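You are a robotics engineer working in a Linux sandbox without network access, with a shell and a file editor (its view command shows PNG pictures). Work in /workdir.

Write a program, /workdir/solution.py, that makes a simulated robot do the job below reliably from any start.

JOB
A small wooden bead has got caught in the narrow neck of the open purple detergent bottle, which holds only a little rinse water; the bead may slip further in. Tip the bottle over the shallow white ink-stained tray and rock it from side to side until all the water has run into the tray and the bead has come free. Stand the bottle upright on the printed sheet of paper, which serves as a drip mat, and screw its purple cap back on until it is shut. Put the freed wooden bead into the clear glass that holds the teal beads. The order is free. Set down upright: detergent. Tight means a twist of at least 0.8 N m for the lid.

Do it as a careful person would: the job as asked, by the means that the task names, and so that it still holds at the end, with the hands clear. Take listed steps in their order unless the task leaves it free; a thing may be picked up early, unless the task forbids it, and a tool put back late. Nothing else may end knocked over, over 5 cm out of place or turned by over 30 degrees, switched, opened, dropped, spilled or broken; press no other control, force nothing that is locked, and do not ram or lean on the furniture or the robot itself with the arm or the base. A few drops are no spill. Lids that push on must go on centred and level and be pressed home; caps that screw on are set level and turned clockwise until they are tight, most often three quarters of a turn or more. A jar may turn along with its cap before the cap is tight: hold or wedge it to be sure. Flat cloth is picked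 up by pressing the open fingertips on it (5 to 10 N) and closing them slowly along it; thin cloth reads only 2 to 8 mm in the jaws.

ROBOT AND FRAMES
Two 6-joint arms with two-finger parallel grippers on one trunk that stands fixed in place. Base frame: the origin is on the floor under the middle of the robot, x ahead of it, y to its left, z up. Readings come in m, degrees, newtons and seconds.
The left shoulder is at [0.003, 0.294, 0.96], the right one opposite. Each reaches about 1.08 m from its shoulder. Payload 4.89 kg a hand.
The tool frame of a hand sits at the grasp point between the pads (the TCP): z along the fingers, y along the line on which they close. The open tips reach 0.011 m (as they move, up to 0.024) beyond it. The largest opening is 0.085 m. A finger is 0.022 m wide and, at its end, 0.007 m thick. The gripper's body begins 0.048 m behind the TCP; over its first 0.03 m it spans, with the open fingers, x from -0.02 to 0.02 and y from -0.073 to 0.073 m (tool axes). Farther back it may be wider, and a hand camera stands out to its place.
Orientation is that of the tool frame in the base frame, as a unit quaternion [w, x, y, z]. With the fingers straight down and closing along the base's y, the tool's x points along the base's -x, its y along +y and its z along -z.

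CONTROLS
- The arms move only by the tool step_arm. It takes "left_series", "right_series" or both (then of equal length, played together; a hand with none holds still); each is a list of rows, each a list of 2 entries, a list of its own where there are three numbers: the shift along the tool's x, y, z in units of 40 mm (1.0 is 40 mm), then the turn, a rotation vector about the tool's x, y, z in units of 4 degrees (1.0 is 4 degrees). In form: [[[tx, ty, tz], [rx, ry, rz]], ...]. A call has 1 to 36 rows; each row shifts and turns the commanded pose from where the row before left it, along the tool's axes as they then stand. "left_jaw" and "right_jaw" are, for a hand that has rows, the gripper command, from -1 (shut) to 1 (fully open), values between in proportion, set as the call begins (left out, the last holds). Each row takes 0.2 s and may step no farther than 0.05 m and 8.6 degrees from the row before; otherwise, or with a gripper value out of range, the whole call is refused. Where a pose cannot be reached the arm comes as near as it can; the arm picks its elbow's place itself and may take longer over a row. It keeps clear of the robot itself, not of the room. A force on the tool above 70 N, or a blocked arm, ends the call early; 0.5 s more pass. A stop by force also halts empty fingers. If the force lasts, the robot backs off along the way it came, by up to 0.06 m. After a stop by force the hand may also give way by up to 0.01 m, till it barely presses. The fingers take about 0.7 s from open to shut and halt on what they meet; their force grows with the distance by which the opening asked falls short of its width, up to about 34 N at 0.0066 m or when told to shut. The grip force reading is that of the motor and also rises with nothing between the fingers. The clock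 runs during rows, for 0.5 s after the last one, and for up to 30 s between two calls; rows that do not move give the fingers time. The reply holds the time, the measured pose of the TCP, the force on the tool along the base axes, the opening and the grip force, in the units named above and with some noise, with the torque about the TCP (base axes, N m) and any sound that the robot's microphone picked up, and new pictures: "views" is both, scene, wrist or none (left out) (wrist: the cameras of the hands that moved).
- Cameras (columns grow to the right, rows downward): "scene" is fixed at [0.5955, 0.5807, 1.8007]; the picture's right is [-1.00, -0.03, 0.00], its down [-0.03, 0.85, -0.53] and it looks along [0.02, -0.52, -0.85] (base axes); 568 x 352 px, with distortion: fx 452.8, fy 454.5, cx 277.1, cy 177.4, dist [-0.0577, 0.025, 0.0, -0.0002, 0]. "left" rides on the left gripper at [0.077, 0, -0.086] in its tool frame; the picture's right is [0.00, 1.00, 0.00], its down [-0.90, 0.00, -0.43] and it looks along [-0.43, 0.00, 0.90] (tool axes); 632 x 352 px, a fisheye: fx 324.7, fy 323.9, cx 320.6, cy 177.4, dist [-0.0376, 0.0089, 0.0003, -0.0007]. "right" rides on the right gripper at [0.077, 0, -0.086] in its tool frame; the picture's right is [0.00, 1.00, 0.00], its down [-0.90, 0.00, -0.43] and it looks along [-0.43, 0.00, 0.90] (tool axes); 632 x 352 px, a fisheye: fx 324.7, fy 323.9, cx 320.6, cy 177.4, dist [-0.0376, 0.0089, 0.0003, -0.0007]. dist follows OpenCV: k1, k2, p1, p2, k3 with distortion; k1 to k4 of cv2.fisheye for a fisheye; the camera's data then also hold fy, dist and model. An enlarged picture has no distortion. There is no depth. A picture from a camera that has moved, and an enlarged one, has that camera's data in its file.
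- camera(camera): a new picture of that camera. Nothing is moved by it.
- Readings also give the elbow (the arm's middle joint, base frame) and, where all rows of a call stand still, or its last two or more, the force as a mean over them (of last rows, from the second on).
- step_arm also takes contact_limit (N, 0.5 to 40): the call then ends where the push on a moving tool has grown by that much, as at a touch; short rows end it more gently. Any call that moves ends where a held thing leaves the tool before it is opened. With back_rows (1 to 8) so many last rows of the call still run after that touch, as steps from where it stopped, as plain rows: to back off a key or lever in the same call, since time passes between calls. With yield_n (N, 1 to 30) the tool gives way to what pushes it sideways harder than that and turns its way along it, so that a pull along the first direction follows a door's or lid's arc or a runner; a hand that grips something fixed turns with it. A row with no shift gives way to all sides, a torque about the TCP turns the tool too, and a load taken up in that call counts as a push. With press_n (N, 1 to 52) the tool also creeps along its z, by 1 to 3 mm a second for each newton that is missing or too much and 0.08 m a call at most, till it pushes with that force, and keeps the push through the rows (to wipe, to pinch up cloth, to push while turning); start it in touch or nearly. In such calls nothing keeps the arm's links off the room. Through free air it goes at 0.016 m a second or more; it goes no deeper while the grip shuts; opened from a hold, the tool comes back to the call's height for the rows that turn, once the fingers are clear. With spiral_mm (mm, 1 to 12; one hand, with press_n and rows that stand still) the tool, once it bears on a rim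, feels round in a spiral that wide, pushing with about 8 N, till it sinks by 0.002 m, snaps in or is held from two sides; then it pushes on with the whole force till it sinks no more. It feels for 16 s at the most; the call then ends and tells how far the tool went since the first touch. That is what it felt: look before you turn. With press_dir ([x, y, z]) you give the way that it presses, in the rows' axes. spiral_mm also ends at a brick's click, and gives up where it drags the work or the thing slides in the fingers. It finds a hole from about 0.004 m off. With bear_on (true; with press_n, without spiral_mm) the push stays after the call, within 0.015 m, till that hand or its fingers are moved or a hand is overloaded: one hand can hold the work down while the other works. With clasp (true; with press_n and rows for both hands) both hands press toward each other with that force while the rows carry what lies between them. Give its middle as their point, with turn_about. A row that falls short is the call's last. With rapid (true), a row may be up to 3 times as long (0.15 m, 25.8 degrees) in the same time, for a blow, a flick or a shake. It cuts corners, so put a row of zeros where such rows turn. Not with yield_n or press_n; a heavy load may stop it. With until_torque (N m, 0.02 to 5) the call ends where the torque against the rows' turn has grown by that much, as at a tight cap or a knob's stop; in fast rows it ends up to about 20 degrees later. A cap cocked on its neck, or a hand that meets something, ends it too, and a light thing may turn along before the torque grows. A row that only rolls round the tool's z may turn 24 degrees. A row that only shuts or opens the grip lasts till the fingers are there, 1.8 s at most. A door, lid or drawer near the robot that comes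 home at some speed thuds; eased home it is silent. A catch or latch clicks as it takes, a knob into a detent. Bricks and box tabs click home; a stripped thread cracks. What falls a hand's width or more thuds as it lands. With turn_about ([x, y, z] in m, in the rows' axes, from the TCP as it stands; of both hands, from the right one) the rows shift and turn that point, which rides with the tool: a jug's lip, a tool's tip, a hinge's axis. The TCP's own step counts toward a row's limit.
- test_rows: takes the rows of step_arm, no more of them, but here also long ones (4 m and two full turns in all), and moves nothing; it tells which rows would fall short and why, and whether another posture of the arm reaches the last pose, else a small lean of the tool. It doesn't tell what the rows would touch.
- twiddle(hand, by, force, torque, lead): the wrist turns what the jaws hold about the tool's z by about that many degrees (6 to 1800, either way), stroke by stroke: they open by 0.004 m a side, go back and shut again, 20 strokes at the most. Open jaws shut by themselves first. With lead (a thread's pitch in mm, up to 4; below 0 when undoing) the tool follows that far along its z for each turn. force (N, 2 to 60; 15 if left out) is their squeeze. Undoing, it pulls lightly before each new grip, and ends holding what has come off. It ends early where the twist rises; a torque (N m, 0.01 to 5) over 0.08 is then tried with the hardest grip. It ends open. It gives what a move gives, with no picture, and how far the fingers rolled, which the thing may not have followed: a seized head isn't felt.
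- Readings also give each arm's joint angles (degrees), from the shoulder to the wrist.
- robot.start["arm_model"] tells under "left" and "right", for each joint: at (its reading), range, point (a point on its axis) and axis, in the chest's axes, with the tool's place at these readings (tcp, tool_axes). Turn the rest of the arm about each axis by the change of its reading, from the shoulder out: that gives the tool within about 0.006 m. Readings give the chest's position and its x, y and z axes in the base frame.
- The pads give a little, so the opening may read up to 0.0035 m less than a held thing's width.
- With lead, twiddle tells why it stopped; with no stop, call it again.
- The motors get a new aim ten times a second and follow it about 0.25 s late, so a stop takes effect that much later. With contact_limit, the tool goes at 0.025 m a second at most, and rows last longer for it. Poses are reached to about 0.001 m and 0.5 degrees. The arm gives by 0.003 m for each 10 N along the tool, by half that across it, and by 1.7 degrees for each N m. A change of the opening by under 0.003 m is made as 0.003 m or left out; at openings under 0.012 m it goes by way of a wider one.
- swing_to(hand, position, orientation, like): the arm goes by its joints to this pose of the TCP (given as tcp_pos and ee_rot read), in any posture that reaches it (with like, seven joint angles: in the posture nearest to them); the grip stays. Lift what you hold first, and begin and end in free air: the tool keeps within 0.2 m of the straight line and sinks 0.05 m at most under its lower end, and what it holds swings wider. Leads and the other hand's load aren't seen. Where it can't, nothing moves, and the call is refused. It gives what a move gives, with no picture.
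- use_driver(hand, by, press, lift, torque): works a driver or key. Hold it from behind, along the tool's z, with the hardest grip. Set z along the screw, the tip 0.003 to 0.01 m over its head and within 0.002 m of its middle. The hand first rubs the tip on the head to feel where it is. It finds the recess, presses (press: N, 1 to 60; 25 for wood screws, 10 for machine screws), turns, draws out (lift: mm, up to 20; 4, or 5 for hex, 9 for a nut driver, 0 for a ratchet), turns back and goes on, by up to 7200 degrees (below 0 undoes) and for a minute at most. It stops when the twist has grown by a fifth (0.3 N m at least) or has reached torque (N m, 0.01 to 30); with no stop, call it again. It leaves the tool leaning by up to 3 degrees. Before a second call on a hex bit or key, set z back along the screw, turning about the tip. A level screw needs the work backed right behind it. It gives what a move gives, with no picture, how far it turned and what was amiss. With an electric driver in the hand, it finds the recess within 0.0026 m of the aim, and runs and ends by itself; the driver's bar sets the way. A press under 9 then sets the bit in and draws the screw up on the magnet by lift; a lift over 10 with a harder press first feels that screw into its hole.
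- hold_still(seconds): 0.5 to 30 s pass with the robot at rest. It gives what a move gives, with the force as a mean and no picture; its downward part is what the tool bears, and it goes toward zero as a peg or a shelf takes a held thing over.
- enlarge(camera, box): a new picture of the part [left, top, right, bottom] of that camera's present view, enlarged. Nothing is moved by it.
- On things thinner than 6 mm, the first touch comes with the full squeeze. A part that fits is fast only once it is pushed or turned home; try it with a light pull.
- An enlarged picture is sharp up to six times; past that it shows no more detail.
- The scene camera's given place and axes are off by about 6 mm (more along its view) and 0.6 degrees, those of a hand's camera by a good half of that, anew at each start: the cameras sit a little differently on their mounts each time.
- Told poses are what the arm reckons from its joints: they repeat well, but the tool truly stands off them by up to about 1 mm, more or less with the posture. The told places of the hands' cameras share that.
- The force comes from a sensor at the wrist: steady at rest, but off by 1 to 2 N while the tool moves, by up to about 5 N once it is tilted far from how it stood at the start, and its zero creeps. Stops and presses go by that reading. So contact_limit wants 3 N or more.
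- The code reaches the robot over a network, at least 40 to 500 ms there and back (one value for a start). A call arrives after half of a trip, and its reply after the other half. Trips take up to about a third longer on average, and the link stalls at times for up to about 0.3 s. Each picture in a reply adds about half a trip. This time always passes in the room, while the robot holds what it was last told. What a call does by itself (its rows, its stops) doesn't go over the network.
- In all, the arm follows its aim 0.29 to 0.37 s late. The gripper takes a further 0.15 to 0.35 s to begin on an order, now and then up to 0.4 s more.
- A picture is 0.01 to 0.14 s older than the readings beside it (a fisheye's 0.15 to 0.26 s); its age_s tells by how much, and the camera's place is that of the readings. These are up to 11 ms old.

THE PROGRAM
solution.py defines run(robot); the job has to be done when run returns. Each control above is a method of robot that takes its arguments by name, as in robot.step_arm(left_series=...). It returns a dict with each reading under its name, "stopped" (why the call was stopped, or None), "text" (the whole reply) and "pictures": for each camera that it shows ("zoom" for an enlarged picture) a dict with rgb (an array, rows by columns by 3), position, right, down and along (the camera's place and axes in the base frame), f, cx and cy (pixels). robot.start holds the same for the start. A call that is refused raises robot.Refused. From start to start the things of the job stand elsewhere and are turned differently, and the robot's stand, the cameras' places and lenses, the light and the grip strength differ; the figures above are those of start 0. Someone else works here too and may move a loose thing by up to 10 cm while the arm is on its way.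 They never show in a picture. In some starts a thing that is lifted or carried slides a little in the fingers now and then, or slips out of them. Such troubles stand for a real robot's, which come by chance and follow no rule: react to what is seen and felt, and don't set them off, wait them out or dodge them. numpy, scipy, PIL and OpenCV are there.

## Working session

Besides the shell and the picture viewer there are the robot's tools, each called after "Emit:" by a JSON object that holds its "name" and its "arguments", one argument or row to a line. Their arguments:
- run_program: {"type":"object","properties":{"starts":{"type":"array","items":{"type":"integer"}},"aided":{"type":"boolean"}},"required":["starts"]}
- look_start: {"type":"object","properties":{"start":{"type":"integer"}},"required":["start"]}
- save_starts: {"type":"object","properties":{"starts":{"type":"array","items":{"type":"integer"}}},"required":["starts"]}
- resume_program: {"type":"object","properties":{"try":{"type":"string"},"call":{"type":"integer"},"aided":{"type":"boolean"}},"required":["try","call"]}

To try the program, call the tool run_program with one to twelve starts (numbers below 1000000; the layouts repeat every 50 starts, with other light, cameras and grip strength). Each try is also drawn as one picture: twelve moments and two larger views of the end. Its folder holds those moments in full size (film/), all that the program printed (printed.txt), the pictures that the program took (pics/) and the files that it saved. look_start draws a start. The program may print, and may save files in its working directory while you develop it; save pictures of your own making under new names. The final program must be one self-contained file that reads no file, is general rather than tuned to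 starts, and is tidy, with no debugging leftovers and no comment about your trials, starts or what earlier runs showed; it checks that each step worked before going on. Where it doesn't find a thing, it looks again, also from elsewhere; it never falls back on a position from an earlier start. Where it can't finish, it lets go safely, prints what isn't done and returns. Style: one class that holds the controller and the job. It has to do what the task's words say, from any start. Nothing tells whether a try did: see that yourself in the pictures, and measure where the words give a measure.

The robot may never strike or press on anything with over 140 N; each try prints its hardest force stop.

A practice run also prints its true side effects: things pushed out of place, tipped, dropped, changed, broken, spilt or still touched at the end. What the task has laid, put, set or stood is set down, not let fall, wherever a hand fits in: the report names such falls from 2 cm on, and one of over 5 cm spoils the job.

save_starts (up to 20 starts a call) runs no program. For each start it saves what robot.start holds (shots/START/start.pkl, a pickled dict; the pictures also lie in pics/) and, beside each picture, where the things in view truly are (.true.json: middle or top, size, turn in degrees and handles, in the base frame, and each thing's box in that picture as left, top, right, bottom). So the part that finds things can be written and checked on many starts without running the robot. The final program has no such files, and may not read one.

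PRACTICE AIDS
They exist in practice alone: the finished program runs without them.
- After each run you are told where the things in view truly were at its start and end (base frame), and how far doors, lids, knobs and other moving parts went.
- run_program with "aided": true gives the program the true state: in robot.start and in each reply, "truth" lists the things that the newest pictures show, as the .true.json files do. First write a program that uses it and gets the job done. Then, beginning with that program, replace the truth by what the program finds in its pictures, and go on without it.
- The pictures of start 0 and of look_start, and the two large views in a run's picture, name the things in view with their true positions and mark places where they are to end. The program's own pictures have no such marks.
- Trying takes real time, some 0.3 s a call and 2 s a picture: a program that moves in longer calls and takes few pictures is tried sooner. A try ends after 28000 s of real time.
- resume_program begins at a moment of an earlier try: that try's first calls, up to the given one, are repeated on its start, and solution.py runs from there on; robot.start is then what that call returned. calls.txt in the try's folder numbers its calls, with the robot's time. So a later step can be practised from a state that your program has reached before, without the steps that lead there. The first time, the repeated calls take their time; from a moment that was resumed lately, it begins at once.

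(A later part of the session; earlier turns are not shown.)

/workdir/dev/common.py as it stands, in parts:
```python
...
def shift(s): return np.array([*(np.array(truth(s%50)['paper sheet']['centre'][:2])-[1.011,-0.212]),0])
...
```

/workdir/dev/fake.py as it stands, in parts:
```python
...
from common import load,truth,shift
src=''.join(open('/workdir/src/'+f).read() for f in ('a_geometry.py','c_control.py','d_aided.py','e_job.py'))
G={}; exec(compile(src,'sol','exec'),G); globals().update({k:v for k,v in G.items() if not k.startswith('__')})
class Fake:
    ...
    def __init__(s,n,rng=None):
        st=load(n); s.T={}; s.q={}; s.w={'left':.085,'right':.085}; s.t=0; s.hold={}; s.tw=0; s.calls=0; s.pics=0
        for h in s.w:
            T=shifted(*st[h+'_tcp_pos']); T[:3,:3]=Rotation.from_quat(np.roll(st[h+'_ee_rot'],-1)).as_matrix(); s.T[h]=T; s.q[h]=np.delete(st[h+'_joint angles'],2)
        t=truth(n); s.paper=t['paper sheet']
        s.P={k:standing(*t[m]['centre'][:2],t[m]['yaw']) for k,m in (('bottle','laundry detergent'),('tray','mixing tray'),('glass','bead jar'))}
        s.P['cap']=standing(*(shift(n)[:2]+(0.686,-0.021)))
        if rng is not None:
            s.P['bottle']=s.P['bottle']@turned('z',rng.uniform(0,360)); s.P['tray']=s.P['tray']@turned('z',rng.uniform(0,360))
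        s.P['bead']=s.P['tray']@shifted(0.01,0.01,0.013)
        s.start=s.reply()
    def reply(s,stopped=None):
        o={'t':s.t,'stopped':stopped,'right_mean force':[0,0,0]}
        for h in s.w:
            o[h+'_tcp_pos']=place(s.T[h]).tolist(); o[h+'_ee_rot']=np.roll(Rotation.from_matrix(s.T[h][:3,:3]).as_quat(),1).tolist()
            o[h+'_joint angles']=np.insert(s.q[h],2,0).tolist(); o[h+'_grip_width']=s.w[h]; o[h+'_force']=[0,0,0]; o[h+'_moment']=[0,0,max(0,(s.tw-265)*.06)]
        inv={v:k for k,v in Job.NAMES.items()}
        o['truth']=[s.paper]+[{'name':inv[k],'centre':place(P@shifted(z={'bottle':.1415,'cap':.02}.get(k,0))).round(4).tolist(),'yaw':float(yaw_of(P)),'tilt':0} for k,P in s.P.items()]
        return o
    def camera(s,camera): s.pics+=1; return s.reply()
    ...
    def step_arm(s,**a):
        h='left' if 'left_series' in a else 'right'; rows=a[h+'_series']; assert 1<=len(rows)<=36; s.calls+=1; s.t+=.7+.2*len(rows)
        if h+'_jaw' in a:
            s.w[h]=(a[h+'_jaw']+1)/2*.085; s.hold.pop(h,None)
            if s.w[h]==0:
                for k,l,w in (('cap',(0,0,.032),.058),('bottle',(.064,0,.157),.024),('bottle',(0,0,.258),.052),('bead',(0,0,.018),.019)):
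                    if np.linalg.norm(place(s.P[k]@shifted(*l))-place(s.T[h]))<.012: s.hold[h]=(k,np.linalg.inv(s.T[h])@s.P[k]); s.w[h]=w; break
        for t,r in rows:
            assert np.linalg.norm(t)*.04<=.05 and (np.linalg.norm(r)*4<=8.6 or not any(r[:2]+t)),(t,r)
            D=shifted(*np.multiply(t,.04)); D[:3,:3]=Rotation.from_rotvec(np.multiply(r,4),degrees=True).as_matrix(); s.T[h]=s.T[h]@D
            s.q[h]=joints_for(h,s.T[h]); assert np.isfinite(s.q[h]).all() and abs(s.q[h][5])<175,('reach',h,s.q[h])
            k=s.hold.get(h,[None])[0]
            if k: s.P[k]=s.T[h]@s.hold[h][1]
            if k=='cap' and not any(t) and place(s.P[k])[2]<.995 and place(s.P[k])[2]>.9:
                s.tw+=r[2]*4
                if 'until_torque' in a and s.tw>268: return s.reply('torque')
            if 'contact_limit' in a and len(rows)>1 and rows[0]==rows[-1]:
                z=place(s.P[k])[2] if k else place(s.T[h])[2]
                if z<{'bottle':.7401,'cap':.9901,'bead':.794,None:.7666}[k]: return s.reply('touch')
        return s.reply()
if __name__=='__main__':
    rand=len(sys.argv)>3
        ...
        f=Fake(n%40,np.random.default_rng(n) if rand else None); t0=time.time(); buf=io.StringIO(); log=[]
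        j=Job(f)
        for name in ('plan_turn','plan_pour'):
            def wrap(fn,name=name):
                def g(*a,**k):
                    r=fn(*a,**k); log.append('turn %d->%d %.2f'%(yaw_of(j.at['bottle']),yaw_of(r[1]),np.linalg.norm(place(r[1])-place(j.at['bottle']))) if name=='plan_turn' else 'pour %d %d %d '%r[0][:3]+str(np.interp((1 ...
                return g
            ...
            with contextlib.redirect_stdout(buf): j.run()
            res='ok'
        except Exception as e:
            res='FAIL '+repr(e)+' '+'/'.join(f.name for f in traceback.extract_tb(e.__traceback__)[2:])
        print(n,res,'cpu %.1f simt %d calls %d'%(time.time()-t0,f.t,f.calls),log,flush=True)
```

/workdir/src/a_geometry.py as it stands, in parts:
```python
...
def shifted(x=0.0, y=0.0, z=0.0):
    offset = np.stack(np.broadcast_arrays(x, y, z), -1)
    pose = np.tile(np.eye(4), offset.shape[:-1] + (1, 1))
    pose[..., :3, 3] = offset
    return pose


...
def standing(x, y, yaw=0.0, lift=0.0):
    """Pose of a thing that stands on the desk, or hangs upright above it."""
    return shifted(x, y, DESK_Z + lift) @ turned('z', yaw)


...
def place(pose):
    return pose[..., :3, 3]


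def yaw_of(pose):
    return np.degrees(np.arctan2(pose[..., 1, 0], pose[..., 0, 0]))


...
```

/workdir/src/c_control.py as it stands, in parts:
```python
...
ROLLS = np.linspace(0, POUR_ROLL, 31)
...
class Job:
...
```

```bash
                self.call('swing_to', hand=hand, position=place(pose).tolist(),
                          orientation=np.roll(Rotation.from_matrix(pose[:3, :3]).as_quat(), 1).tolist(),
                          like=np.insert(joints_for(hand, pose), 2, 0).tolist())
            pictures = self.look('left', 'right')
            desk, score = match('desk', pictures, corners, 0.02)
            if score > 0.6:
                self.at['desk'] = self.at['furniture'] = desk
                break
        else:
            raise RuntimeError('the desk is nowhere to be seen')
        for name, count in (('bottle', 2), ('cap', 2), ('tray', 1), ('glass', 1), ('paper', 2)):
            self.locate(name, pictures[:count], ANYWHERE)
        for name in ('bottle', 'cap', 'tray', 'glass'):
            if name not in self.at:
                self.search(name, 0.45, 70)

    def put_aside(self):
        """Lays the cap on a free place of the desk, or the bead into the tray."""
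        name, grip = self.held['left']
        if name == 'bead':
            spots = self.at['tray'] @ shifted(z=TRAY_FLOOR + BEAD_R) @ turned('z', np.arange(0, 360, 30))
        else:
            along, depth, yaw = grid(np.arange(0.12, 0.7, 0.04), np.arange(0.1, 0.34, 0.04), np.arange(0, 360, 60))
            spots = self.at['desk'] @ shifted(along, depth) @ turned('z', yaw)
        poses = shifted(z=0.04) @ spots @ grip
        room = self.room('left', poses, ('desk', 'tray') if name == 'bead' else ('desk',), OPEN)
        self.go_to_any('left', poses[room > 0.03], -40 * np.minimum(room[room > 0.03], 0.08))
        self.touch_down('left', 0.06, 3)
        self.let_go('left', BEAD_OPENING if name == 'bead' else OPEN)

    def clear_hands(self):
        """Sets down what the hands hold, and takes them out of the way."""
        for hand in ('left', 'right'):
            if self.held[hand] and not self.holds(hand):
                self.let_go(hand, standoff=0.03)
            elif self.held[hand] and self.held[hand][0] != 'bottle':
                self.put_aside()
            elif self.held[hand]:
                if hand == 'right' and place(self.held_pose(hand))[2] > DESK_Z + 0.005:
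                    self.stand_aside()
                self.set_down(hand)
        for hand in ('left', 'right'):
            self.park(hand)

    def run(self):
        steps = [(self.survey, 'finding the things'), (self.empty_bottle, 'emptying the bottle into the tray'),
                 (self.cap_bottle, 'screwing the cap on'), (self.stand_on_paper, 'standing the bottle on the paper'),
                 (self.move_bead, 'putting the bead into the glass'), (self.clear_hands, 'taking the hands away')]
        failures = 0
        while steps and failures < 4:
            try:
                if failures:
                    self.clear_hands()
                steps[0][0]()
                steps, failures = steps[1:], 0
            except RuntimeError as trouble:
                print(f'Trouble in {steps[0][1]}: {trouble}.')
                failures += 1
        if steps:
            with contextlib.suppress(RuntimeError):
                self.clear_hands()
            print('Not done:', '; '.join(text for _, text in steps) + '.')


def run(robot):
    Job(robot).run()
E
python3 - <<'E'
s=open('e_job.py').read()
s=s.replace('''    def stand_for_capping(self):
        spots, room = self.bottle_spots()
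        here = self.held_pose('right')
        bend = joints_for('left', spots @ ABOVE_NECK)[:, 2]
        cost = (2 * np.linalg.norm(place(spots) - place(here), axis=1) + 40 * np.maximum(0.05 - room, 0)
                + np.abs(joints_for('right', spots @ HANDLE_GRIP)[:, 4] + 90) / 100 + np.maximum(45 - bend, 0) / 20)
        for spot in spots[bend > 28][np.argsort(cost[bend > 28])][:150]:
            if self.can_cap(spot):
''','''    def stand_bottle(self, for_capping=True):
        """The right hand stands the bottle on a free place of the desk."""
        spots, room = self.bottle_spots()
        here = self.held_pose('right')
        bend = np.nan_to_num(joints_for('left', spots @ ABOVE_NECK)[:, 2]) if for_capping else np.full(len(spots), 90)
        cost = (2 * np.linalg.norm(place(spots) - place(here), axis=1) + 40 * np.maximum(0.05 - room, 0)
                + np.abs(joints_for('right', spots @ HANDLE_GRIP)[:, 4] + 90) / 100 + np.maximum(45 - bend, 0) / 20)
        for spot in spots[bend > 28][np.argsort(cost[bend > 28])][:150]:
            if not for_capping or self.can_cap(spot):
''').replace("'no free place to cap the bottle'","'no free place to stand the bottle'").replace("self.stand_for_capping()","self.stand_bottle()")
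s=s.replace('''            elif self.held[hand]:
                if hand == 'right' and place(self.held_pose(hand))[2] > DESK_Z + 0.005:
                    self.stand_aside()
                self.set_down(hand)
''','''            elif self.held[hand] and place(self.held_pose(hand))[2] < DESK_Z + 0.004:
                self.let_go(hand)
            elif self.held[hand]:
                self.set_down(hand) if hand == 'left' else self.stand_bottle(for_capping=False)
''')
open('e_job.py','w').write(s)
s=open('c_control.py').read()
s=s.replace("""    def held_pose(self, hand):""","""    def holds(self, hand):
        return self.opening(hand) > 0.01

    def held_pose(self, hand):""")
s=s.replace("FAR = shifted(z=10)\n","""CAP_GRIPS = shifted(z=CAP_GRIP_Z) @ pointing(np.arange(0, 360, 15), 90)
ABOVE_NECK = shifted(z=SPOUT_Z + 0.06) @ pointing(0, 90)
WOUND_BACK, TIGHT = 165, 1.0        # the last joint's angle at which screwing begins, and the twist (N m) that ends it
FAR = shifted(z=10)
""")
s=s.replace("        for index in np.argsort(cost + travel / 100)[:8]:","        for index in np.argsort(cost + travel / 100)[:8]:")
open('c_control.py','w').write(s)
s=open('a_geometry.py').read()
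s=s.replace("import cv2\n","import contextlib\n\nimport cv2\n")
open('a_geometry.py','w').write(s)
E
cat > z_dev.py <<'E'


# ---- development only: logs estimates against the truth (aided runs) and keeps pictures
class Dev(Job):
    NAMES = {'laundry detergent': 'bottle', 'mixing tray': 'tray', 'paper sheet': 'paper', 'wooden bead': 'bead',
             'bead jar': 'glass', 'lid': 'cap'}
    count = 0

    def __init__(self, robot):
        super().__init__(robot)
        self.true, self.seen, self.log = {}, {}, []

    def say(self, *a):
        print(f'[{self.count} {self.now["t"]:.0f}s]', *a)

    def call(self, control, **arguments):
        self.count += 1
        reply = super().call(control, **arguments)
        extra = [l[:130] for l in reply.get('text', '').split('\n') if l and not l.startswith(('left_', 'right_', 'chest', 't:', 'taken', 'left joints', 'right joints', 'stops so far', 'the left tool went', 'the right tool went')) and 'of its own' not in l and 'grew by the' not in l and 'as much as was asked' not in l]
        if extra:
            self.say('TEXT', extra)
        for thing in reply.get('truth') or []:
            name = self.NAMES.get(thing['name'])
            if name:
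                self.true[name] = thing
            if name in (None, 'bead') and not (name and self.held['left'] and self.held['left'][0] == 'bead'):
                continue
            hand = ([k for k, h in self.held.items() if h and h[0] == name] + [None])[0]
            p = place(np.linalg.inv(self.tool(hand)) @ shifted(*thing['centre'])) if hand else np.array(thing['centre'])
            old = self.seen.get(name)
            if not old or old[0] != hand or np.linalg.norm(p - old[1]) > 0.004:
                if old and old[0] == hand and not (name == 'cap' and self.capped) and abs(self.now['left_moment'][2]) < 0.3:
                    self.say('MOVED', name, hand, ((p - old[1]) * 1000).round(), 'tilt', thing.get('tilt'))
                self.seen[name] = (hand, p)
        return reply

    def look(self, *hands):
        pictures = super().look(*hands)
        self.log.append({'count': self.count, 'true': dict(self.true), 'at': dict(self.at), 'held': dict(self.held), 'capped': self.capped, 'mounts': dict(self.mounts),
                         'shots': {h: {k: p[k] for k in ('rgb', 'position', 'right', 'down', 'along', 'f', 'fy', 'cx', 'cy', 'dist', 'model')} for h, p in zip(hands, pictures)},
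                         'now': {k: v for k, v in self.now.items() if k not in ('pictures', 'truth')}})
        return pictures

    def error(self, name, pose):
        if name not in self.true or pose is None:
            return None
        middle = place(pose @ shifted(z={'bottle': 0.1415, 'cap': 0.02}.get(name, 0)))
        d = (middle - self.true[name]['centre']) * 1000
        if name in ('tray', 'glass', 'paper'):
            d[2] = 0
        return d

    def sighting(self, name, pictures, reach):
        pose, score = super().sighting(name, pictures, reach)
        d = self.error(name, pose)
        off = None if d is None else np.linalg.norm(d)
        turn = wrapped(yaw_of(pose) - self.true[name]['yaw']) if name == 'bottle' and d is not None else 0
        self.log[-1].setdefault('sightings', []).append((name, reach, score, d, turn, pose))
        if reach > 0.001 and score > SEARCHES[name][2] and off is not None and (off > {'paper': 15, 'bead': 5}.get(name, 9) or abs(turn) > 6):
            self.say('OFF', name, d.round(), round(turn), round(score, 2))
        return pose, score

    def locate(self, name, pictures, reach=NEARBY):
        found = super().locate(name, pictures, reach)
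        if not found:
            self.say('MISS', name, round(self.log[-1]['sightings'][-1][2], 2))
        return found

    def has_moved(self, name, pictures):
        old = self.at[name]
        moved = super().has_moved(name, pictures)
        if moved:
            self.say('has_moved', name, ((place(self.at[name]) - place(old)) * 1000).round())
        return moved

    def check_grip(self, hand, pictures, stands=False):
        old = self.held[hand][1]
        super().check_grip(hand, pictures, stands)
        name = self.held[hand][0]
        d = self.error(name, self.held_pose(hand))
        self.log[-1].setdefault('grips', []).append((hand, name, d, self.held[hand][1]))
        if old is self.held[hand][1] or (d is not None and np.linalg.norm(d) > 6):
            self.say('GRIP', hand, name, 'kept' if old is self.held[hand][1] else '', None if d is None else d.round())

    def seat_cap(self):
        before = self.count
        done = super().seat_cap()
        if not done or self.count - before > 4:
            self.say('seat', done, round(self.cap_height(), 4), 'calls', self.count - before)
        return done

    def tighten_cap(self):
        done = super().tighten_cap()
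        self.say('tight', done, round(self.joints('left')[5]), self.now['left_moment'][2])
        return done

    def roll_bead_inward(self):
        self.say('roll bead', place(np.linalg.inv(self.at['tray']) @ self.at['bead']).round(3))
        super().roll_bead_inward()

    def run(self):
        import pickle
        try:
            super().run()
        finally:
            pickle.dump(self.log, open('looks.pkl', 'wb'))


def run(robot):
    Dev(robot).run()
E
cat > dev.sh <<'E'
cd /workdir/src; cat a_geometry.py b_vision.py c_control.py e_job.py z_dev.py > ../solution.py
E
cat > final.sh <<'E'
cd /workdir/src; cat a_geometry.py b_vision.py c_control.py e_job.py > ../solution.py
E
rm aided.sh d_aided.py; tail -c 200 a_geometry.py b_vision.py | cat -A | tail -12; sh dev.sh; cd ..; python3 -c "import solution"; python3 -m pyflakes solution.py; wc -l solution.py
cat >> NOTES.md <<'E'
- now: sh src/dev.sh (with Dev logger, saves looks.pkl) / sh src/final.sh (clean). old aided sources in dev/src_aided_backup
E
```

```text
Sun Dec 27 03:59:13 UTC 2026
==> a_geometry.py <==$
)[..., None] + (other_centres ** 2).sum(-1)[..., None, :]$
              - 2 * centres @ np.swapaxes(other_centres, -1, -2))$
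    return (np.sqrt(np.maximum(square, 0)) - other_radii).min(-1) - radii$
$
$
$
==> b_vision.py <==$
utline) for guess in guesses), key=lambda fit: fit[1])$
    outline = outline_near(name, pose, pictures, others, 0.025, 400)$
    return fit_outline(name, pose, pivot, freedom, outline, (0.004, 0.002))$
1369 solution.py
python3.13: No module named pyflakes
```

```bash
cd /workdir/src; printf '\n\n' >> b_vision.py; sh dev.sh; cd ../dev; python3 - <<'E'
s=open('fake.py').read()
s=s.replace("('a_geometry.py','c_control.py','d_aided.py','e_job.py')","('a_geometry.py','b_vision.py','c_control.py','e_job.py')")
s=s.replace("""        inv={v:k for k,v in Job.NAMES.items()}
        o['truth']=[s.paper]+[{'name':inv[k],'centre':place(P@shifted(z={'bottle':.1415,'cap':.02}.get(k,0))).round(4).tolist(),'yaw':float(yaw_of(P)),'tilt':0} for k,P in s.P.items()]
""","")
s=s.replace("        s.start=s.reply()","""        c=np.array(s.paper['own_corners']); e=max((c[1]-c[0],c[3]-c[0]),key=np.linalg.norm); s.P['paper']=standing(*s.paper['centre'][:2],np.degrees(np.arctan2(e[1],e[0])))
        s.desk=shifted(*shift(n))@standing(0.382*.7071,0.418*.7071,-45)
        s.start=s.reply()""")
s=s.replace("if k=='cap' and not any(t) and","if k=='cap' and np.linalg.norm(t)<.02 and")
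s=s.replace("if __name__=='__main__':","""class Sim(Job):
    def look(s,*hands):
        G['match']=lambda *a:(s.robot.desk,1); s.robot.pics+=len(hands); return list(hands)
    def sighting(s,name,pictures,reach):
        P=s.robot.P[name]
        return (shifted(*place(P)) if name=='bead' else standing(*place(P)[:2],yaw_of(P) if name not in('cap','glass') else 0)),1
    def check_grip(s,*a,**k): pass
if __name__=='__main__':""")
s=s.replace("j=Job(f)","j=Sim(f)").replace("r[0][:3]+str(np.interp((103,135,160),ROLLS,r[0][3])","r[0][1:4]+str(np.interp((103,135,160),ROLLS,r[0][4])")
s=s.replace("res='ok'","res='ok' if not buf.getvalue() else buf.getvalue()")
s=s.replace("calls %d'%(time.time()-t0,f.t,f.calls)","calls %d pics %d'%(time.time()-t0,f.t,f.calls,f.pics)")
open('fake.py','w').write(s)
E
(python3 fake.py 0 20 > /tmp/f1.txt 2>&1 &  python3 fake.py 20 40 > /tmp/f2.txt 2>&1; wait); cat /tmp/f1.txt /tmp/f2.txt | cut -c1-220
```

```text
0 ok cpu 4.6 simt 323 calls 94 pics 43 ['turn 33->-165 0.26', 'pour 60 -1 12 [0.059 0.051 0.043]']
1 ok cpu 3.2 simt 292 calls 91 pics 43 ['turn 161->-149 0.01', 'pour 10 1 3 [0.061 0.052 0.043]']
2 ok cpu 2.7 simt 324 calls 95 pics 43 ['turn -42->-165 0.03', 'pour 70 -1 12 [0.059 0.051 0.043]']
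3 ok cpu 3.0 simt 331 calls 95 pics 43 ['turn -26->-135 0.01', 'pour 70 -1 40 [0.074 0.053 0.043]']
4 ok cpu 4.4 simt 309 calls 93 pics 43 ['turn 152->-165 0.03', 'pour 40 -1 12 [0.059 0.051 0.043]']
5 ok cpu 4.2 simt 271 calls 79 pics 40 ['pour 50 -1 12 [0.059 0.051 0.043]']
6 ok cpu 4.0 simt 302 calls 92 pics 43 ['turn 143->-165 0.06', 'pour 60 -1 12 [0.059 0.051 0.043]']
7 ok cpu 4.3 simt 299 calls 91 pics 43 ['turn 45->180 0.06', 'pour 70 -1 12 [0.127 0.058 0.043]']
8 ok cpu 3.3 simt 280 calls 79 pics 40 ['pour 60 -1 12 [0.069 0.051 0.043]']
9 ok cpu 3.7 simt 293 calls 91 pics 43 ['turn 172->-165 0.02', 'pour 10 1 12 [0.059 0.051 0.043]']
10 ok cpu 3.7 simt 309 calls 92 pics 43 ['turn -108->-135 0.06', 'pour 20 1 12 [0.077 0.051 0.043]']
11 ok cpu 4.5 simt 302 calls 92 pics 43 ['turn 121->-165 0.03', 'pour 10 1 12 [0.059 0.051 0.043]']
12 ok cpu 3.9 simt 297 calls 91 pics 43 ['turn 74->-165 0.01', 'pour 70 -1 25 [0.101 0.053 0.043]']
13 ok cpu 3.8 simt 329 calls 96 pics 43 ['turn 33->-135 0.36', 'pour 0 1 12 [0.06  0.051 0.043]']
14 ok cpu 3.4 simt 283 calls 90 pics 43 ['turn 153->-165 0.00', 'pour 40 1 12 [0.059 0.051 0.043]']
15 ok cpu 5.6 simt 315 calls 94 pics 43 ['turn 49->180 0.02', 'pour 30 1 12 [0.059 0.051 0.043]']
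16 ok cpu 5.0 simt 316 calls 95 pics 43 ['turn 110->-165 0.08', 'pour 20 1 25 [0.063 0.053 0.043]']
17 ok cpu 2.9 simt 274 calls 79 pics 40 ['pour 20 1 3 [0.059 0.052 0.043]']
18 ok cpu 2.9 simt 274 calls 80 pics 40 ['pour 20 1 3 [0.08  0.052 0.043]']
19 ok cpu 4.7 simt 321 calls 94 pics 43 ['turn 26->-90 0.51', 'pour 30 1 12 [0.059 0.051 0.043]']
20 ok cpu 4.6 simt 306 calls 92 pics 43 ['turn 87->-165 0.08', 'pour 70 -1 12 [0.059 0.051 0.043]']
21 ok cpu 4.0 simt 322 calls 93 pics 43 ['turn -97->-165 0.04', 'pour 0 1 12 [0.059 0.055 0.081]']
22 ok cpu 3.1 simt 277 calls 80 pics 40 ['pour 70 -1 12 [0.059 0.051 0.043]']
23 ok cpu 3.2 simt 288 calls 91 pics 43 ['turn 49->-165 0.34', 'pour 20 1 12 [0.059 0.051 0.043]']
24 ok cpu 3.6 simt 316 calls 95 pics 43 ['turn -58->-149 0.09', 'pour 0 1 12 [0.06  0.051 0.043]']
25 ok cpu 4.4 simt 326 calls 95 pics 43 ['turn 26->-165 0.22', 'pour 90 -1 12 [0.059 0.051 0.043]']
26 ok cpu 4.3 simt 304 calls 93 pics 43 ['turn -14->-149 0.01', 'pour 20 1 12 [0.059 0.051 0.047]']
27 ok cpu 3.5 simt 306 calls 92 pics 43 ['turn -72->-149 0.06', 'pour 60 -1 25 [0.077 0.076 0.079]']
28 ok cpu 3.9 simt 264 calls 78 pics 40 ['pour 80 -1 12 [0.059 0.051 0.043]']
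29 ok cpu 3.8 simt 316 calls 93 pics 43 ['turn -55->-149 0.10', 'pour 60 -1 12 [0.083 0.051 0.043]']
30 ok cpu 3.7 simt 304 calls 93 pics 43 ['turn 149->-165 0.02', 'pour 80 -1 40 [0.074 0.053 0.043]']
31 ok cpu 5.1 simt 302 calls 93 pics 43 ['turn -92->-149 0.05', 'pour 10 1 3 [0.063 0.052 0.043]']
32 ok cpu 3.9 simt 311 calls 94 pics 43 ['turn -90->-135 0.08', 'pour 60 -1 12 [0.059 0.051 0.043]']
33 ok cpu 4.0 simt 319 calls 94 pics 43 ['turn 17->-120 0.27', 'pour 50 -1 12 [0.059 0.051 0.043]']
34 ok cpu 3.2 simt 266 calls 79 pics 40 ['pour 40 -1 3 [0.061 0.052 0.043]']
35 ok cpu 3.6 simt 292 calls 90 pics 43 ['turn -58->-135 0.03', 'pour 20 1 12 [0.059 0.058 0.063]']
36 ok cpu 3.2 simt 282 calls 80 pics 40 ['pour 60 -1 12 [0.059 0.051 0.043]']
37 ok cpu 3.5 simt 308 calls 93 pics 43 ['turn 23->-120 0.15', 'pour 80 -1 25 [0.101 0.054 0.043]']
38 ok cpu 3.4 simt 310 calls 92 pics 43 ['turn 158->-165 0.02', 'pour 0 1 3 [0.085 0.052 0.043]']
39 ok cpu 4.5 simt 330 calls 96 pics 43 ['turn 26->-149 0.30', 'pour 10 1 3 [0.059 0.053 0.083]']
```

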